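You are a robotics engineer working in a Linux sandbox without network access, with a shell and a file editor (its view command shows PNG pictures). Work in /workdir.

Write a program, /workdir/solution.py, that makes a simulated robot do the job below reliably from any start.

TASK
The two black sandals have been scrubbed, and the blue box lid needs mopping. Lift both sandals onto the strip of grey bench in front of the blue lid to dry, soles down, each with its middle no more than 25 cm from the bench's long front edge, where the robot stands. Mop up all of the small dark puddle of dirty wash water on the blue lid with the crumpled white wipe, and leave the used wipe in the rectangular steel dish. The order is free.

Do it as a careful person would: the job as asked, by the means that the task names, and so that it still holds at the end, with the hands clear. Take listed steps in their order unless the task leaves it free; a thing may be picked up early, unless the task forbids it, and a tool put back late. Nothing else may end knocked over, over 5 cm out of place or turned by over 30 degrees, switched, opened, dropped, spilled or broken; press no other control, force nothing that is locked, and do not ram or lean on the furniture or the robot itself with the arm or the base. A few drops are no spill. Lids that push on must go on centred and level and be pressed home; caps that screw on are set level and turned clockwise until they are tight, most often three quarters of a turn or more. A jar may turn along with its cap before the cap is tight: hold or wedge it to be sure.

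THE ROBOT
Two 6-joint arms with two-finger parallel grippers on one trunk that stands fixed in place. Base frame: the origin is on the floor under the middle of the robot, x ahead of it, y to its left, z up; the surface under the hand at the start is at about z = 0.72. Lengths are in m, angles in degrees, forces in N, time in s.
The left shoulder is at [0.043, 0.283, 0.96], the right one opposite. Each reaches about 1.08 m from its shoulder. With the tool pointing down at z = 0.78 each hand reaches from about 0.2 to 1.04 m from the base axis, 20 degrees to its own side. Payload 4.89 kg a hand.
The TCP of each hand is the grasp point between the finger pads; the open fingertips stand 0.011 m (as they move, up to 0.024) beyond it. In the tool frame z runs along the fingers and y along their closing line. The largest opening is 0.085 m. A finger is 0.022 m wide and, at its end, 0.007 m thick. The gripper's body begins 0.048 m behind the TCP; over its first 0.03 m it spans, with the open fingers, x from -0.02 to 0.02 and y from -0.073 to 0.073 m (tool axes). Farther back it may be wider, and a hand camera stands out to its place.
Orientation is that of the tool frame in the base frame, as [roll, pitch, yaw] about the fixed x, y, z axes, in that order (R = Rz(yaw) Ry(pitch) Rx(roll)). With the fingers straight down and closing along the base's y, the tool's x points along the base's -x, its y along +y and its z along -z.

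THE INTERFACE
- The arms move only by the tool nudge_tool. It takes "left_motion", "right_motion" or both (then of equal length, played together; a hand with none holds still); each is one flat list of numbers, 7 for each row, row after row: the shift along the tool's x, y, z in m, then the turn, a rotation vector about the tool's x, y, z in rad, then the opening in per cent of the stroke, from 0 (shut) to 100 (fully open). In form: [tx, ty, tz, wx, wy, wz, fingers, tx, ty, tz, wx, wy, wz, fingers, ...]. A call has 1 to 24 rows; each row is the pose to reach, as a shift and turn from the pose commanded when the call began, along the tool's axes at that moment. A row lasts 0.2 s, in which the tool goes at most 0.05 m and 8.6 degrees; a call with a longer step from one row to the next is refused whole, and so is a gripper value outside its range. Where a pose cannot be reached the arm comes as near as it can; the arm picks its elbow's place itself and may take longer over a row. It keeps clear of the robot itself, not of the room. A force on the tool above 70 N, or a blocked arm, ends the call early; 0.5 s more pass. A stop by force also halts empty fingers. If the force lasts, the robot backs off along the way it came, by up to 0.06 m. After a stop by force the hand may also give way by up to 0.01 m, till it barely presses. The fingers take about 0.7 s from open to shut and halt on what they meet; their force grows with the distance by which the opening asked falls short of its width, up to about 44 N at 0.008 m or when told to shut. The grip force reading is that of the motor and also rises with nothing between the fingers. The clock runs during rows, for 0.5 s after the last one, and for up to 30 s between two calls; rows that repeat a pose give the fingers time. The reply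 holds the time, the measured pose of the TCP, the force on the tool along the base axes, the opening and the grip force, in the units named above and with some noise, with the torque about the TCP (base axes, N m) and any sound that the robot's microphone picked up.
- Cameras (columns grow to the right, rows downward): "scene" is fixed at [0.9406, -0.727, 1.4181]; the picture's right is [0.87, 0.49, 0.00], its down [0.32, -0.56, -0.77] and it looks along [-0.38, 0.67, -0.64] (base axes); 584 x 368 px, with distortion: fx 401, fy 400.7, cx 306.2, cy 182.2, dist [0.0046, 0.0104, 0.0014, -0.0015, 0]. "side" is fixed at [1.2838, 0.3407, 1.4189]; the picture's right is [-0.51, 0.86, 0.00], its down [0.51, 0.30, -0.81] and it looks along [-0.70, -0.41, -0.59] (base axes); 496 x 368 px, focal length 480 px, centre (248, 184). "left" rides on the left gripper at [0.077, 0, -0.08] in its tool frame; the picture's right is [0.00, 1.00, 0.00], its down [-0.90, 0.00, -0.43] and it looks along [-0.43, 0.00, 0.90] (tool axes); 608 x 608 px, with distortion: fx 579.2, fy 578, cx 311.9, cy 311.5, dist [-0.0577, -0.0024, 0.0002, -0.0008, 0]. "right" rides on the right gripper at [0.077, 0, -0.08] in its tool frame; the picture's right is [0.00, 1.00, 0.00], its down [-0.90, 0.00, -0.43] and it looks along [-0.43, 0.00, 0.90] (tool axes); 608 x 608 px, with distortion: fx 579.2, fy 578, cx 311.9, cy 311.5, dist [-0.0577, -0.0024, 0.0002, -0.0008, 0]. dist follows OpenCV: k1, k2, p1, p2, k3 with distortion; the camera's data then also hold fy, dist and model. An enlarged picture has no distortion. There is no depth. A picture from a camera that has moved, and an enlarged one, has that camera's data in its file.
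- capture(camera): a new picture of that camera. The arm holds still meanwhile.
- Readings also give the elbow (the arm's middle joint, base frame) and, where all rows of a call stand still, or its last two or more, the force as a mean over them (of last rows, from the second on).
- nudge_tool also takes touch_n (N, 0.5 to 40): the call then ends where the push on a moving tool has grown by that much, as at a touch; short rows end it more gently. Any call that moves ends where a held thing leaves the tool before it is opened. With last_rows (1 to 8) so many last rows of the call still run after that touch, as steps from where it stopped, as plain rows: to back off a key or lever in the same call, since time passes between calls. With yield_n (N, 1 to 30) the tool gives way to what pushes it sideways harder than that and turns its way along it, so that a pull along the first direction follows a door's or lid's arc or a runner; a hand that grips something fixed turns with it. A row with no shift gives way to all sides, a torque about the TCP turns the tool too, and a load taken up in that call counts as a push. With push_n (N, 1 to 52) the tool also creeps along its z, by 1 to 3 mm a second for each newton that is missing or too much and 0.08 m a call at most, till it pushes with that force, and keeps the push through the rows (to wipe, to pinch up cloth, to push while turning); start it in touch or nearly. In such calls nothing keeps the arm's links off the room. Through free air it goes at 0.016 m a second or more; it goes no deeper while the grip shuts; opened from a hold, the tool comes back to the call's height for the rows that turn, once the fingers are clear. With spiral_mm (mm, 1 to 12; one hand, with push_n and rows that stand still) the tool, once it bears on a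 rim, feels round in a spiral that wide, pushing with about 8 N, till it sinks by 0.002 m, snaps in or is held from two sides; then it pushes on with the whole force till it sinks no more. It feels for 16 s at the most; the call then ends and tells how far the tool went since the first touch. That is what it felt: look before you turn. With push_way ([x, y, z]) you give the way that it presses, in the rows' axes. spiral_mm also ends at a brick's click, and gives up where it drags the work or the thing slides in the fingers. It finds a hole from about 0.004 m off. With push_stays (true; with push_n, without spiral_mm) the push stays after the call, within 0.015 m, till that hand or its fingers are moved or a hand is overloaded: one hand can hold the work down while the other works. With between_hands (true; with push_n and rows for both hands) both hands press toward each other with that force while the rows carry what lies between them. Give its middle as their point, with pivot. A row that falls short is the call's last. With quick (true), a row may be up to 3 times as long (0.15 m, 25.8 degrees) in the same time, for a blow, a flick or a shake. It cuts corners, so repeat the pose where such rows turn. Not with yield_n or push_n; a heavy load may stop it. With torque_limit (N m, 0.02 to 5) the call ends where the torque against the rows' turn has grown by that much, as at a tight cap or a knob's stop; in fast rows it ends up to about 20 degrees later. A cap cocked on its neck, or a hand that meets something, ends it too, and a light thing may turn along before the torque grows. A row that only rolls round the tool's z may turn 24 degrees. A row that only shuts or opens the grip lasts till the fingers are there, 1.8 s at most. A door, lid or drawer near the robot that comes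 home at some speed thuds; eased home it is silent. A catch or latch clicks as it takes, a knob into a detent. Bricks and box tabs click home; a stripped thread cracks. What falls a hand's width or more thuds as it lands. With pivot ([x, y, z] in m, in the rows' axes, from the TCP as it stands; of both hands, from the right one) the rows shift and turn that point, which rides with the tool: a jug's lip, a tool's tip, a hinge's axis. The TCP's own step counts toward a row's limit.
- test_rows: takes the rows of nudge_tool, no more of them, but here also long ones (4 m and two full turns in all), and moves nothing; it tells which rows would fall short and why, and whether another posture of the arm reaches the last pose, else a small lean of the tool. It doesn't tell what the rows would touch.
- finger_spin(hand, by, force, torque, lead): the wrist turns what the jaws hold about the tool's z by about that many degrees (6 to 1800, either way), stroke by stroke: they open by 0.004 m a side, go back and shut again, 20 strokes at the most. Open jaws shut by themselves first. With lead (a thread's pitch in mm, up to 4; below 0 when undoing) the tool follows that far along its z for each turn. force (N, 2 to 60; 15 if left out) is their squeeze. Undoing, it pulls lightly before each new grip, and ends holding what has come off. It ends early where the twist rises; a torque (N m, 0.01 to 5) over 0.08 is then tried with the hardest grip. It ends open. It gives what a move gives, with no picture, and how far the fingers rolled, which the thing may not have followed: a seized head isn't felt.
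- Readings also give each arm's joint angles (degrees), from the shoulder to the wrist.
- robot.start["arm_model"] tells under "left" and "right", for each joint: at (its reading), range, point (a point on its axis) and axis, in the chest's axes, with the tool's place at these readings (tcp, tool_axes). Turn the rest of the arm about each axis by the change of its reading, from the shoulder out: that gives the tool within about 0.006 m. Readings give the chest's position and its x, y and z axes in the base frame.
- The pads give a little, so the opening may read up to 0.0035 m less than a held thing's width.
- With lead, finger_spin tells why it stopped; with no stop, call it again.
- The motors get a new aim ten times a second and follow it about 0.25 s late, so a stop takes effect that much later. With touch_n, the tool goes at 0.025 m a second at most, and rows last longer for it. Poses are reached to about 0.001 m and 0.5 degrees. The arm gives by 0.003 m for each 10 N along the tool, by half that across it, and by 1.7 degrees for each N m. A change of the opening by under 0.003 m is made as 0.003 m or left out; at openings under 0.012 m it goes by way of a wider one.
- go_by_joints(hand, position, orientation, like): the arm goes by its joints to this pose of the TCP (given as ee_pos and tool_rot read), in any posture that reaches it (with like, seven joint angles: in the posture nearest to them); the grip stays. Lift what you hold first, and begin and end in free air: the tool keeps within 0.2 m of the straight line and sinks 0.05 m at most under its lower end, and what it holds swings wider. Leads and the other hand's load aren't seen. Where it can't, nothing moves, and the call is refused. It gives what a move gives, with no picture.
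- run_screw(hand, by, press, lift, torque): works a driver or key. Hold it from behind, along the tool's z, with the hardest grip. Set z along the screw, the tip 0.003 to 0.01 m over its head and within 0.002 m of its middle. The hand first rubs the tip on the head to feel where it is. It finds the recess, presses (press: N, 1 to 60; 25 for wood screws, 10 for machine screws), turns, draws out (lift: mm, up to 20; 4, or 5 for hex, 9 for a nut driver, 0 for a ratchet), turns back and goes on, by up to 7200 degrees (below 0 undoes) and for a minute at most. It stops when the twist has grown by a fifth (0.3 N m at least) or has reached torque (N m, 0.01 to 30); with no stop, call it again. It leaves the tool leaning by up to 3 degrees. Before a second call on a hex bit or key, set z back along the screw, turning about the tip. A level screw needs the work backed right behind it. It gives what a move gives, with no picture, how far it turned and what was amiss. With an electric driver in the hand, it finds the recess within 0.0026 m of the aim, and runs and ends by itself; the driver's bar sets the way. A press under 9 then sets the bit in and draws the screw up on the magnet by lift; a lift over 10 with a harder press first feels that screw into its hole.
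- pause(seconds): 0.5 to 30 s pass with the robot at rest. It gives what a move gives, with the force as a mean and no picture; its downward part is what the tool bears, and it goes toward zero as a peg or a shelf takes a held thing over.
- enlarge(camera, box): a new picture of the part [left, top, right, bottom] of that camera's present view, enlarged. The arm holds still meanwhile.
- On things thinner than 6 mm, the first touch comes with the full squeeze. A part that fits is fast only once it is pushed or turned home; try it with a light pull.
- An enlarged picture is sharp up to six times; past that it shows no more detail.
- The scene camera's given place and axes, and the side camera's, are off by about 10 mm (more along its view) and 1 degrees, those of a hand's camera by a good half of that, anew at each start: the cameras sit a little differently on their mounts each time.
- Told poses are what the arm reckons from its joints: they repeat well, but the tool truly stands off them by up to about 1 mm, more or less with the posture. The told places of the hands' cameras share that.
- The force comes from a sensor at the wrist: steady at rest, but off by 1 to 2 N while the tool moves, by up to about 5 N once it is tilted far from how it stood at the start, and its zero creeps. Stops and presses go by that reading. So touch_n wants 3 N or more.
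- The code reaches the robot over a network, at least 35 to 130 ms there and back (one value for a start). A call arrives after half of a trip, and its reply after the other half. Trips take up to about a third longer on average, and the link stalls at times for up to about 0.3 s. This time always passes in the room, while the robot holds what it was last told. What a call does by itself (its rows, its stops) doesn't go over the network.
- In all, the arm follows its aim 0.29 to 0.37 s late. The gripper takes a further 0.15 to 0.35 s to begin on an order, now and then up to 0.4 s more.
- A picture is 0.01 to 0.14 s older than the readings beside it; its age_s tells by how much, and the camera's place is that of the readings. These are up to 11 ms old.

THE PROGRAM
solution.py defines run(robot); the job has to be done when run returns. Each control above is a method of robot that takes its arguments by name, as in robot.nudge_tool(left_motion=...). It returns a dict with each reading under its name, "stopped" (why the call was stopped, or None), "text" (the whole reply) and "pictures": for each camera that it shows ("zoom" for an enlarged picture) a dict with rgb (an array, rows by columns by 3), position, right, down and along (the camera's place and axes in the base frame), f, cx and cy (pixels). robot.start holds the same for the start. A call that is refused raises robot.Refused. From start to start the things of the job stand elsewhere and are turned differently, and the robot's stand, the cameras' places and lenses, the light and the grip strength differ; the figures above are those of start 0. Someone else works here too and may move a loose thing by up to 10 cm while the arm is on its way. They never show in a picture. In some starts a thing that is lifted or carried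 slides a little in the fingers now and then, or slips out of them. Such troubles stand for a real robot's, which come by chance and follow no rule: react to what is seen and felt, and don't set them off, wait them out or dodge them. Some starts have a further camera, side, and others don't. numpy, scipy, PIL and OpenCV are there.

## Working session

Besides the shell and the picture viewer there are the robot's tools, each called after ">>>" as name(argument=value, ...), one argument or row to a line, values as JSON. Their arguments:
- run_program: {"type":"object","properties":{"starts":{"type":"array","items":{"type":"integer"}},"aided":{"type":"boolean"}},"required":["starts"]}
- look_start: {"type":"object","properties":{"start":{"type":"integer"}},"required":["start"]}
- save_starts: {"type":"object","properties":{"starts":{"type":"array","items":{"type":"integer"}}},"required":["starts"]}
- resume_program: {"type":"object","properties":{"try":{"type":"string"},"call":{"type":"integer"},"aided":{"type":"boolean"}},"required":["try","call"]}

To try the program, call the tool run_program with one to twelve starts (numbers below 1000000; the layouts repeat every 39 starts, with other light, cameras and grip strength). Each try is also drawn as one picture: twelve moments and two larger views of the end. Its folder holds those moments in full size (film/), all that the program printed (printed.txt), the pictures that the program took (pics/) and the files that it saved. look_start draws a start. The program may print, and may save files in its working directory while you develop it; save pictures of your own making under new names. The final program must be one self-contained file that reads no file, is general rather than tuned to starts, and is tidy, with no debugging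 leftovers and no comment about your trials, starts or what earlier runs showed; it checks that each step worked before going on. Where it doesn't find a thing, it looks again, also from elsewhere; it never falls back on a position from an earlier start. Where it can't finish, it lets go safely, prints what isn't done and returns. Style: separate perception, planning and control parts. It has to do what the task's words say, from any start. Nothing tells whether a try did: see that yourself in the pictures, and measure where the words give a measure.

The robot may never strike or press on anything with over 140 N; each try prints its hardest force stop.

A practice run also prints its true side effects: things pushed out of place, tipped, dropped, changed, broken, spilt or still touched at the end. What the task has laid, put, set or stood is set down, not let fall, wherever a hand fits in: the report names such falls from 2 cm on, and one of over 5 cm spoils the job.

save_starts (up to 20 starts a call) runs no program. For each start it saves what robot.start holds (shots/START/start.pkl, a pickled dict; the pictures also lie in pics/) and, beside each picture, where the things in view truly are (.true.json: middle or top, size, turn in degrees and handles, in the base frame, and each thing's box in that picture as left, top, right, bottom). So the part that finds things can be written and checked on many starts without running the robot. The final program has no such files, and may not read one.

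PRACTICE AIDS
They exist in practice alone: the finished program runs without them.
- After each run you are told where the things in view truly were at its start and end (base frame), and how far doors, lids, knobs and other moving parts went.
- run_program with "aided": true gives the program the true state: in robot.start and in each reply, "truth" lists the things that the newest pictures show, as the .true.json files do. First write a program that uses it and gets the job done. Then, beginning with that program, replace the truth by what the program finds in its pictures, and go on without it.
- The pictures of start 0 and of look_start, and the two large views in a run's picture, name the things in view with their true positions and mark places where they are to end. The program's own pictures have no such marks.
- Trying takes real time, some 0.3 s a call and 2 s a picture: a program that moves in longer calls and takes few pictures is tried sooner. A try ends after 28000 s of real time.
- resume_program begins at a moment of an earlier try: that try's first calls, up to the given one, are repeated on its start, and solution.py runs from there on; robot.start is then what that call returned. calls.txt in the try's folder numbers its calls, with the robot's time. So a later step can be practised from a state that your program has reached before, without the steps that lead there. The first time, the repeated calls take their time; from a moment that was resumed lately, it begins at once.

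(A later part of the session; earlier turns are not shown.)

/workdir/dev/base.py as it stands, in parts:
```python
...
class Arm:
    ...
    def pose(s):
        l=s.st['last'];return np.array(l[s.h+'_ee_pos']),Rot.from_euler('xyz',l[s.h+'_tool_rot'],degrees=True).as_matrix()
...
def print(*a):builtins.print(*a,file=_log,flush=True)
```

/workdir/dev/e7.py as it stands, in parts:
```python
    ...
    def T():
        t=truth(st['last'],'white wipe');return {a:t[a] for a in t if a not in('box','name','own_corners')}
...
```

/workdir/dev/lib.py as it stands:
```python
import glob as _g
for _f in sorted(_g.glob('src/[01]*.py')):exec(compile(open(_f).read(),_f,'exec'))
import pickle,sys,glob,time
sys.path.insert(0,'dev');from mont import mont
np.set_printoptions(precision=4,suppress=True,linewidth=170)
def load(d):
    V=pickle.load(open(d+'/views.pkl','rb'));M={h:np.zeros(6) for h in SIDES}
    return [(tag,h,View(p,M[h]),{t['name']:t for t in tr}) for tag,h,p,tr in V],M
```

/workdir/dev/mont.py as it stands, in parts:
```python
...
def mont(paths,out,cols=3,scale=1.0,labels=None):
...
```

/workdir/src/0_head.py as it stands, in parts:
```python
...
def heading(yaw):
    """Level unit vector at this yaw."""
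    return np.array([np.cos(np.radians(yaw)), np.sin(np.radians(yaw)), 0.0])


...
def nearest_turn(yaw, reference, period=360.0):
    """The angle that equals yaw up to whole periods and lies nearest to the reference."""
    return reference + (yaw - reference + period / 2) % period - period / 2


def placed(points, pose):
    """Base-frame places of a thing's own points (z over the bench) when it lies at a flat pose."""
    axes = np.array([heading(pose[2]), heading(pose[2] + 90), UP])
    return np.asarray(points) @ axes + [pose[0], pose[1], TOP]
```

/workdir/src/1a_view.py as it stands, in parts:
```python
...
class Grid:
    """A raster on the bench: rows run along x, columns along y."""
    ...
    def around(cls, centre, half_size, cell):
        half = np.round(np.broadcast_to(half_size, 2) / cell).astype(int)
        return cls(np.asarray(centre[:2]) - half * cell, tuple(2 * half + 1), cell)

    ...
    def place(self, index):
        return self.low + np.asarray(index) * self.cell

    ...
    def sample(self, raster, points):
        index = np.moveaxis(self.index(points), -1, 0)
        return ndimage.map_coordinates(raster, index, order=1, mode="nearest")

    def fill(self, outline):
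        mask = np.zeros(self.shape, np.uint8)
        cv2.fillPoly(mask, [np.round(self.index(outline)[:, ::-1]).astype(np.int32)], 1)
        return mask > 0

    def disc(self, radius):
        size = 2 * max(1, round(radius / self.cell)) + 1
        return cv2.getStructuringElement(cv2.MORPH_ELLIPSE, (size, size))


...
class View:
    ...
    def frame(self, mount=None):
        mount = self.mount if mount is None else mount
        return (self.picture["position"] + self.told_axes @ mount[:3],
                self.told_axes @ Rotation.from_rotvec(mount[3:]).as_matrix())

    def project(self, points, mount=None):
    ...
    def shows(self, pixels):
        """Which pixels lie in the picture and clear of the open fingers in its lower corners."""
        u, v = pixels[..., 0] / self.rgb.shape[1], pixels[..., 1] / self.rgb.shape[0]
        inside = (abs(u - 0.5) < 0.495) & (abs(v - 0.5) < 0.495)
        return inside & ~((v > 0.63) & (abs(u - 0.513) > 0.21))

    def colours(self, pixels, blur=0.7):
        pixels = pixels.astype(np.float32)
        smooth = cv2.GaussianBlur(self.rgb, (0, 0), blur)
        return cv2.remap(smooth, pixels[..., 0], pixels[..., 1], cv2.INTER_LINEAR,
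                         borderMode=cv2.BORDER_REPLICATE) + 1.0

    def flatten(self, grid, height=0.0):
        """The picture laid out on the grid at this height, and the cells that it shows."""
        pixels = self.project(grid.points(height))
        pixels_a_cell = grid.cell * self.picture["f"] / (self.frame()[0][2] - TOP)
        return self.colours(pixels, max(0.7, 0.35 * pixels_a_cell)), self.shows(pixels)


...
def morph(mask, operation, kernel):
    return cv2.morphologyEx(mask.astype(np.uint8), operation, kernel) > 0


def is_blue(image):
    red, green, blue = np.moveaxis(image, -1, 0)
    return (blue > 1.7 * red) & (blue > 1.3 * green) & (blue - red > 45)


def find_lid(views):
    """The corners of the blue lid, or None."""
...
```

View /workdir/view/a.png

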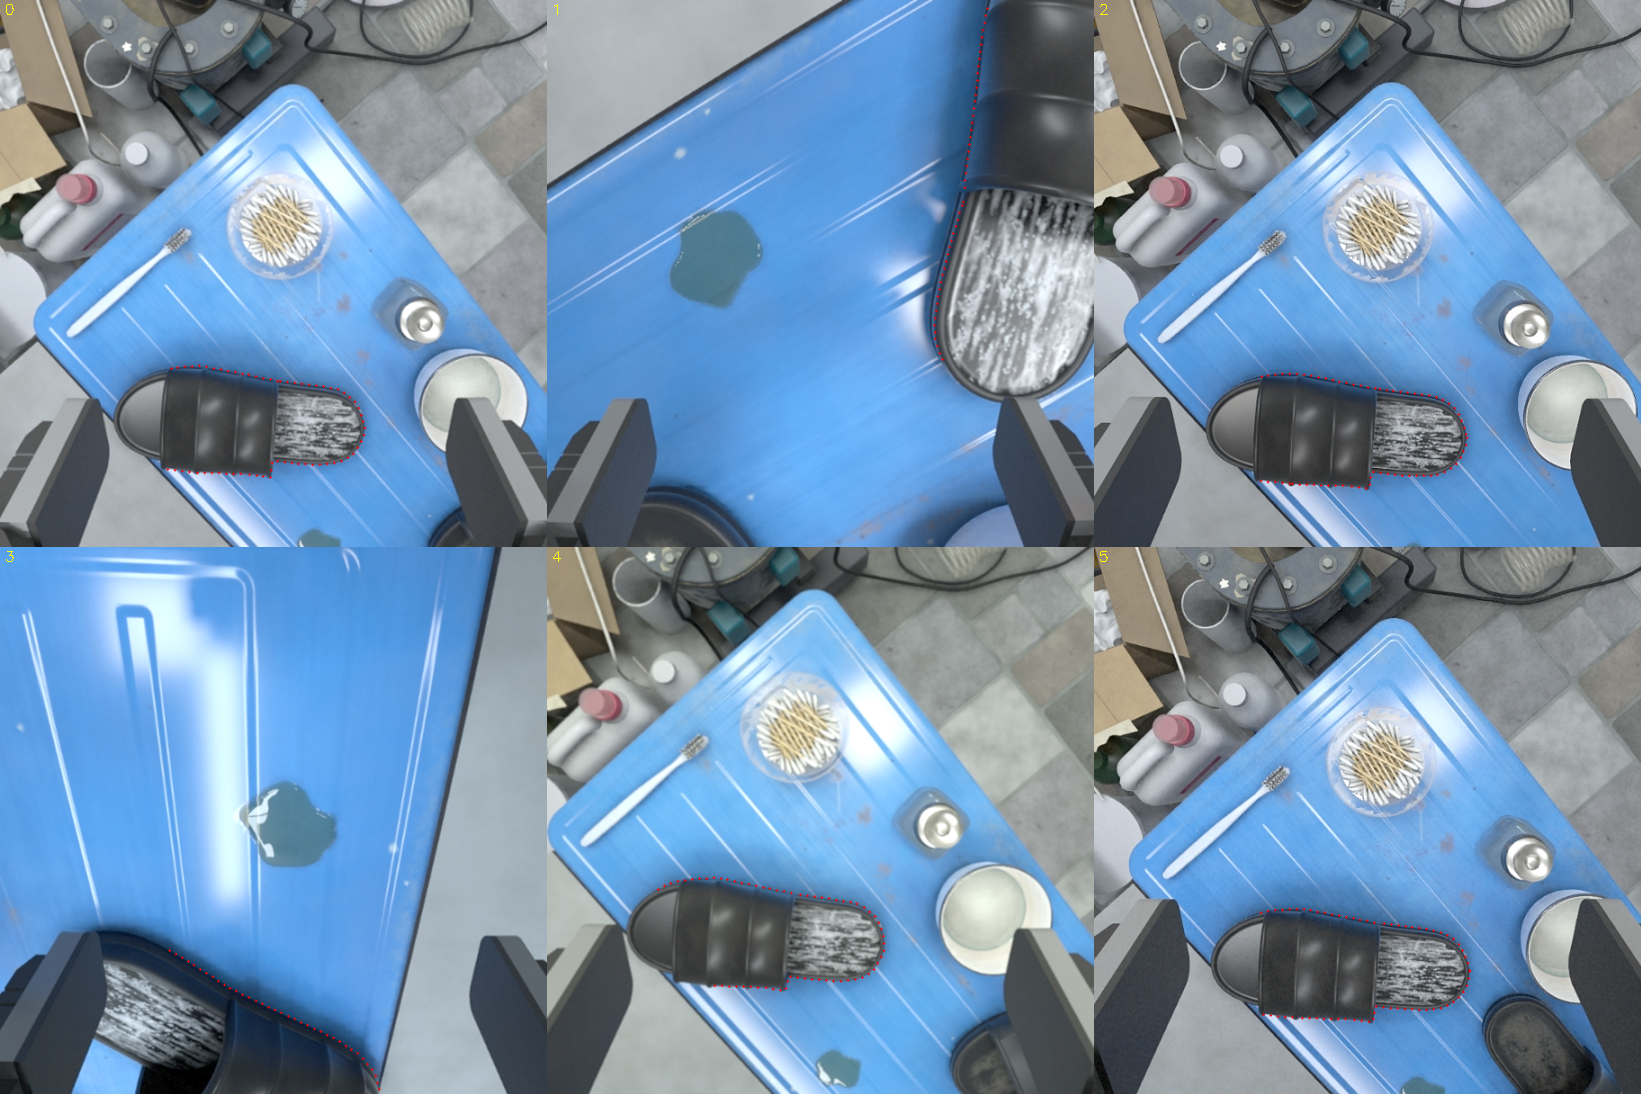

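```bash
cd /workdir && cat > src/1b_things.py <<'EOF'


def find_front_edge(views, lid):
    """The bench's front edge as a flat pose: abreast of the lid's middle, its yaw across the bench."""
    middle = lid.mean(axis=0)
    grid = Grid.around((0.3, middle[1]), (0.2, 0.3), 0.002)
    total, count = np.zeros(grid.shape), np.zeros(grid.shape)
    for view in views:
        image, shown = view.flatten(grid)
        step = ndimage.correlate1d(np.log(image[..., 1] + 10), [-1, -1, -1, 0, 1, 1, 1], axis=0) / 3
        shown = ndimage.binary_erosion(shown, iterations=4)
        total += np.clip(step, -0.2, 0.5) * shown
        count += shown
    steps = total / np.maximum(count, 1)
    along = np.c_[np.zeros(100), np.linspace(-0.28, 0.28, 100), np.zeros(100)]
    lines = list(itertools.product(np.arange(0.12, lid[:, 0].min() - 0.15, 0.002), [middle[1]],
                                   np.arange(-10, 10.1, 0.5)))
    scores = grid.sample(steps, np.array([placed(along, line) for line in lines])).mean(axis=1)
    return np.array(lines[scores.argmax()]) if scores.max() > 0.1 else None


def surface_contrast(view, grid, lid):
    """Log colour of each cell against the bare lid or bench round it, and the cells shown."""
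    image, shown = view.flatten(grid)
    colour = np.log(image + 10)
    on_lid = grid.fill(lid)
    border = morph(on_lid, cv2.MORPH_GRADIENT, grid.disc(0.014))
    blue = is_blue(image)
    over_bench = grid.points()[..., 0] < lid[:, 0].max()
    grey = ~blue & (np.ptp(colour, axis=-1) < 0.45) & (image[..., 1] > 60) & over_bench
    contrasts = []
    for bare in (on_lid & blue & shown, ~on_lid & grey & shown):
        if bare.sum() < 100:
            contrasts.append(np.ones_like(colour))
            continue
        plain = np.median(colour[bare], axis=0)
        contrast = colour - plain
        for limit in (0.25, 0.15):
            weight = (bare & (abs(contrast).max(axis=-1) < limit)).astype(np.float32)
            blur = 0.05 / grid.cell
            drift = cv2.GaussianBlur((colour - plain) * weight[..., None], (0, 0), blur)
            contrast = colour - plain - drift / (cv2.GaussianBlur(weight, (0, 0), blur)[..., None] + 0.02)
        contrasts.append(contrast)
    like_lid = abs(contrasts[0]).max(axis=-1) < abs(contrasts[1]).max(axis=-1)
    return np.where(np.where(border, like_lid, on_lid)[..., None], *contrasts), shown


def find_clutter(views, lid):
    """Cells of the workspace that no view shows as bare lid or bench."""
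    bare = np.zeros(WORKSPACE.shape, bool)
    for view in views:
        contrast, shown = surface_contrast(view, WORKSPACE, lid)
        odd = (abs(contrast.mean(axis=-1)) > 0.2) | (np.ptp(contrast, axis=-1) > 0.25)
        odd = ndimage.binary_fill_holes(morph(odd & shown, cv2.MORPH_CLOSE, WORKSPACE.disc(0.008)))
        bare |= shown & ~odd
    behind = WORKSPACE.points()[..., 0] > lid[:, 0].max() - 0.015
    return morph(~bare & ~behind, cv2.MORPH_OPEN, np.ones((3, 3), np.uint8))


class SandalShape:
    """A slide sandal: x toward the toe, origin under its middle; left and right differ by a skew."""
    SOLE = np.array([  # x, half width, skew
        [-0.135, 0.0046, -0.001], [-0.132, 0.015, -0.001], [-0.122, 0.029, -0.001],
        [-0.105, 0.0384, -0.001], [-0.08, 0.0412, -0.001], [-0.04, 0.0416, -0.002],
        [0.0, 0.046, -0.003], [0.045, 0.052, -0.0025], [0.08, 0.0494, -0.0004],
        [0.105, 0.041, 0.0013], [0.122, 0.0296, 0.004], [0.132, 0.0137, 0.004], [0.135, 0.003, 0.004]])
    SOLE_TOP = 0.022
    STRAP = np.array([  # x, half width, skew, height
        [-0.0385, 0.0465, -0.0017, 0.0794], [-0.005, 0.0485, -0.0028, 0.0745],
        [0.04, 0.0538, -0.0023, 0.0625], [0.078, 0.0535, -0.0004, 0.051]])

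    def __init__(self):
        x = np.interp(np.linspace(0, 12, 37), np.arange(13), self.SOLE[:, 0])
        half, skew = PchipInterpolator(self.SOLE[:, 0], self.SOLE[:, 1:])(x).T
        parts = [np.vstack([np.c_[x, side * half, np.full(37, z), skew][rows]
                            for side in (1, -1) for z in (0.001, self.SOLE_TOP)])
                 for rows in (slice(0, 16), slice(15, 37))]
        angle = np.linspace(0, np.pi, 25)
        across, rise = np.sign(np.cos(angle)) * abs(np.cos(angle)) ** 0.8, abs(np.sin(angle)) ** 0.8
        arches = [np.c_[np.full(25, at), width * across,
                        self.SOLE_TOP + (height - self.SOLE_TOP) * rise, np.full(25, shift)]
                  for at, width, shift, height in self.STRAP]
        parts += [np.vstack(pair) for pair in zip(arches, arches[1:])]
        self.vertices = np.vstack(parts)
        self.parts = np.split(np.arange(len(self.vertices)), np.cumsum([len(p) for p in parts])[:-1])
        self.outline = np.r_[np.c_[x, half, 0 * x], np.c_[x, -half, 0 * x][::-1]]

    @staticmethod
    def posed(vertices, state):
        """state: x, y, yaw and handedness from -1 to 1."""
        return placed(vertices[:, :3] + state[3] * vertices[:, 3:] * [0, 1, 0], state)

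    def silhouette(self, view, state):
        """Model points on the outline that this view shows, with their pixels and outward normals."""
        pixels = view.project(self.posed(self.vertices, state)).astype(np.float32)
        hulls = []
        for part in self.parts:
            first = part[cv2.convexHull(pixels[part], returnPoints=False)[:, 0]]
            sides = pixels[np.roll(first, -1)] - pixels[first]
            lengths = np.hypot(*sides.T) + 1e-6
            hulls.append((first, lengths, sides[:, ::-1] * [1, -1] / lengths[:, None]))
        samples = []
        for first, lengths, normals in hulls:
            ends = np.r_[0, np.cumsum(lengths)]
            steps = np.arange(0, ends[-1], 6.0)
            side = np.searchsorted(ends, steps, "right") - 1
            share = ((steps - ends[side]) / lengths[side])[:, None]
            a, b = first[side], np.roll(first, -1)[side]
            points = self.vertices[a] * (1 - share) + self.vertices[b] * share
            places = pixels[a] * (1 - share) + pixels[b] * share
            keep = view.shows(places)
            for other, _, outward in hulls:
                if other is not first:
                    keep &= ((places[:, None] - pixels[other]) * outward).sum(-1).max(axis=1) > 0.3
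            samples.append(np.c_[points, places, normals[side]][keep])
        samples = np.vstack(samples)
        return samples[:, :4], samples[:, 4:6], samples[:, 6:]


SANDAL = SandalShape()


def dark_edges(view, pixels, normals, reach):
    """Along each normal: the offset in pixels of the best step from dark to light, and its strength."""
    offsets = np.arange(-reach - 4, reach + 4.1, 0.5)
    light = view.colours(pixels[:, None] + normals[:, None] * offsets[:, None])[..., 1:].mean(axis=-1)
    kernel = np.r_[-np.ones(6), 0, np.ones(6)] / 6
    level = ndimage.correlate1d(light, abs(kernel) / 2, axis=1)
    strength = (ndimage.correlate1d(light, kernel, axis=1) / (level + 25))[:, 8:-8]
    slope = ndimage.gaussian_filter1d(light, 1.5, axis=1, order=1)[:, 8:-8]
    slope[abs(np.arange(slope.shape[1]) - strength.argmax(axis=1)[:, None]) > 4] = -np.inf
    return offsets[8:-8][slope.argmax(axis=1)], strength.max(axis=1)


def fit_sandal(views, guess):
    """The sandal's state fitted to its outlines, and the share of outline that the pictures bear out."""
    state = np.r_[guess[:3], 0.0]
    for reach in (0.02, 0.012, 0.006, 0.004, 0.003):
        matches, agreeing = [], []
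        for view in views:
            points, pixels, normals = SANDAL.silhouette(view, state)
            if len(points) < 25:
                continue
            scale = view.picture["f"] / np.linalg.norm(view.frame()[0] - [*state[:2], TOP + 0.03])
            offsets, strength = dark_edges(view, pixels, normals, max(3, round(reach * scale)))
            clear = strength > 0.25
            edges = pixels + normals * offsets[:, None]
            matches.append((view, points[clear], edges[clear], normals[clear] / scale))
            agreeing.append(clear & (abs(offsets) < 0.0018 * scale))
        if not matches:
            return state, 0.0

        def misfit(trial, start=state, tolerance=reach / 5):
            gaps = [((view.project(SANDAL.posed(points, trial)) - edges) * normals).sum(axis=1)
                    for view, points, edges, normals in matches]
            return np.r_[np.concatenate(gaps) / tolerance,
                         (trial - start)[:3] / [0.05, 0.05, 30], trial[3] / 0.7]

        state = least_squares(misfit, state, x_scale=[0.001, 0.001, 0.5, 0.5], loss="cauchy").x
    state[3] = np.clip(state[3], -1, 1)
    return state, np.concatenate(agreeing).mean()


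def mosaic(views, grid, height, measure):
    """The mean over the views of a measure of the flattened picture, and the cells that any shows."""
    total, count = 0.0, np.zeros(grid.shape)
    for view in views:
        image, shown = view.flatten(grid, height)
        if shown.sum() > 200:
            total = total + measure(image, shown) * shown
            count += shown
    return (total / np.maximum(count, 1)).astype(np.result_type(total, np.float32)), count > 0


def darkness(image, shown):
    green = image[..., 1]
    return np.clip((0.75 - green / np.percentile(green[shown], 70)) / 0.25, 0, 1) * ~is_blue(image)


def find_sandals(views, area):
    """States of the sandals that lie sole down with their middles in this area of the workspace."""
    dark, _ = mosaic(views, WORKSPACE, 0.03, darkness)
    patch = Grid.around((0, 0), 0.17, WORKSPACE.cell)
    yaws = np.arange(0, 360, 10)
    scores = []
    for yaw in yaws:
        body = patch.fill(placed(SANDAL.outline, (0, 0, yaw)))
        ring = morph(body, cv2.MORPH_DILATE, patch.disc(0.025)) & ~body
        scores.append(cv2.filter2D(dark, -1, body / body.sum() - ring / ring.sum()) * area)
    best, best_yaw = np.max(scores, axis=0), yaws[np.argmax(scores, axis=0)]
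    found = []
    for _ in range(5):
        peak = np.unravel_index(best.argmax(), best.shape)
        if best[peak] < 0.25:
            break
        guess = np.r_[WORKSPACE.place(peak), best_yaw[peak]]
        facing = heading(guess[2])[:2]
        state, quality = max((fit_sandal(views, guess + [*(shift * facing), turn])
                              for turn in (0, 180) for shift in (-0.015, 0.015)), key=lambda fit: fit[1])
        if quality > 0.55 and all(np.hypot(*(state - other)[:2]) > 0.08 for other in found):
            found.append(state)
            guess = state
        best[WORKSPACE.fill(placed(SANDAL.outline * 1.4, guess))] = 0
    return found


DISH_HALF = np.array([0.065, 0.045])
DISH_HEIGHT = 0.018


def rectangle(half):
    return np.array([[1, 1, 0], [-1, 1, 0], [-1, -1, 0], [1, -1, 0]]) * [*half, 0]


def edge_field(image, shown):
    """Edges as complex numbers: twice the direction across the edge, and a capped strength."""
    light = np.log(image[..., 1] + 10)
    slope = (cv2.Sobel(light, -1, 0, 1) + 1j * cv2.Sobel(light, -1, 1, 0)) / 8
    colourless = np.ptp(np.log(image + 10), axis=-1) < 0.5
    field = slope ** 2 / (abs(slope) ** 2 + 0.04 ** 2)
    return field * ndimage.binary_erosion(shown) * colourless


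def rim_scores(field, grid, poses):
    """How well the weakest sides of the dish's rim follow the edges, for each flat pose."""
    along = np.linspace(-0.75, 0.75, 12)
    turn = np.exp(1j * np.radians(poses[:, 2:]))
    sides = []
    for normal in (1, 1j, -1, -1j):
        line = normal * (1 + 1j * along)
        rim = (line.real * DISH_HALF[0] + 1j * line.imag * DISH_HALF[1]) * turn
        values = grid.sample(field, np.stack([poses[:, :1] + rim.real, poses[:, 1:2] + rim.imag], -1))
        sides.append((values * np.conj(normal * turn) ** 2).real.mean(axis=1))
    return np.sort(sides, axis=0).T @ [0.4, 0.3, 0.15, 0.15]


def find_dish(views, area):
    """The dish's flat pose, with its middle in this area of the workspace, or None."""
    field, _ = mosaic(views, WORKSPACE, DISH_HEIGHT, edge_field)
    field = ndimage.gaussian_filter(field * np.ones(WORKSPACE.shape), 0.7)
    edgy = ndimage.uniform_filter(abs(field), round(0.15 / WORKSPACE.cell)) > 0.08
    cells = np.argwhere((area & edgy)[::2, ::2]) * 2
    if not len(cells):
        return None
    poses = np.array([[x, y, yaw] for x, y in WORKSPACE.place(cells) for yaw in range(0, 180, 9)])
    scores = np.concatenate([rim_scores(field, WORKSPACE, part) for part in np.array_split(poses, 20)])
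    rough = poses[scores.argmax()]
    grid = Grid.around(rough, 0.1, 0.002)
    field, _ = mosaic(views, grid, DISH_HEIGHT, edge_field)
    field = ndimage.gaussian_filter(field, 1.0)
    shifts = np.arange(-0.01, 0.0101, 0.001)
    poses = rough + np.array(list(itertools.product(shifts, shifts, np.arange(-9, 9.1, 1.5))))
    scores = rim_scores(field, grid, poses)
    print('dish',scores.max())
    return poses[scores.argmax()] if scores.max() > 0.35 else None
EOF
cat > dev/t2.py <<'EOF'
exec(open('dev/lib.py').read())
MM=pickle.load(open('dev/mounts.pkl','rb'));ims=[]
for d in sorted(glob.glob('runs/018_start*')):
    V,M=load(d)
    for h in M:M[h][:]=MM[d][h]
    S=[v for tag,h,v,t in V if tag=='survey']+[V[2][2],V[10][2]];T=V[0][3];t0=time.time()
    for v in V:
        for k in v[3]:T.setdefault(k,v[3][k])
    o=np.array(T['bench front']['top'][:2])-[.378,.12]
    lid=find_lid(S);fe=find_front_edge(S,lid);print(d,fe-[*o,0],round(time.time()-t0,1))
    X=WORKSPACE.points()[...,0];area=(X>fe[0])&(X<lid[:,0].max()+.02)
    cl=find_clutter(S,lid);print(round(time.time()-t0,1))
    F=find_sandals(S,area);print(round(time.time()-t0,1))
    for s in F:
        t=min((T['black right sandal'],T['black left sandal']),key=lambda t:np.hypot(*(s[:2]-t['centre'][:2])))
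        print('  ',t['name'],(s[:2]-t['centre'][:2])*1000,round(nearest_turn(s[2]-t['yaw'],0),1),s[3].round(2),fit_sandal(S,s)[1].round(2),fit_sandal(S,s+[0,0,180,0])[1].round(2))
    D=find_dish(S,area);t=T['steel dish for used swabs'];print('   dish',None if D is None else ((D[:2]-t['centre'][:2])*1000,nearest_turn(D[2]-t['yaw'],0,180)),round(time.time()-t0,1))
    im=mosaic(S,WORKSPACE,0,lambda i,s:i[...,1])[0].clip(0,255).astype('uint8');im=cv2.cvtColor(im,cv2.COLOR_GRAY2BGR);im[cl,2]=255;ims.append(im)
mont(ims,'view/a.png',3,1.2)
EOF
python3 dev/t2.py
```

```text
runs/018_start0 [0.238 0.151 0.   ] 0.2
0.9
3.7
   black left sandal [-0.1352  0.4018] -0.8 -0.8 0.72 0.39
dish 0.7143685122450877
   dish (array([-2., -1.]), np.float64(-0.5)) 4.8
runs/018_start12 [0.236 0.148 0.   ] 0.2
0.8
3.3
   black left sandal [ 0.5782 -2.1052] -1.0 -0.85 0.97 0.4
dish 0.7299042259725769
   dish (array([-5., -6.]), np.float64(0.0)) 4.3
runs/018_start17 [0.238 0.15  0.   ] 0.2
0.8
3.4
   black left sandal [ 0.1243 -0.3257] -0.2 -0.97 0.64 0.39
   black right sandal [1.1281 1.359 ] 0.2 1.0 0.66 0.28
dish 0.6119404793315866
   dish (array([-11.,  -5.]), np.float64(-1.5)) 4.7
runs/018_start19 [0.236 0.148 0.   ] 0.2
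0.7
3.5
dish 0.5218170381207425
   dish (array([3., 2.]), np.float64(5.0)) 4.3
runs/018_start21 [0.24   0.1531 0.    ] 0.2
0.7
3.4
   black left sandal [ 0.7025 -0.0471] -0.0 -1.0 0.72 0.37
   black right sandal [1.2734 0.3044] -0.4 1.0 0.69 0.36
dish 0.5706459646932356
   dish (array([-6., -9.]), np.float64(-2.0)) 4.8
runs/018_start25 [0.24  0.148 0.   ] 0.2
0.8
3.3
   black left sandal [ 0.1133 -0.9352] 0.0 -0.93 0.81 0.31
   black right sandal [-0.377   0.0318] -0.5 1.0 0.65 0.4
dish 0.6513454294173531
   dish (array([-10.,  -5.]), np.float64(1.5)) 4.6
runs/018_start3 [0.238 0.15  0.   ] 0.2
0.8
3.3
   black left sandal [ 0.3467 -0.0423] -0.7 -1.0 0.66 0.47
   black right sandal [-0.6781  0.2012] -0.5 1.0 0.68 0.37
dish 0.3029671591806595
   dish None 4.6
runs/018_start8 [0.238  0.1521 0.    ] 0.2
0.8
3.3
   black left sandal [ 0.085  -0.1553] 0.1 -1.0 0.69 0.33
dish 0.750437030740766
   dish (array([-4., -2.]), np.float64(1.0)) 4.4
```

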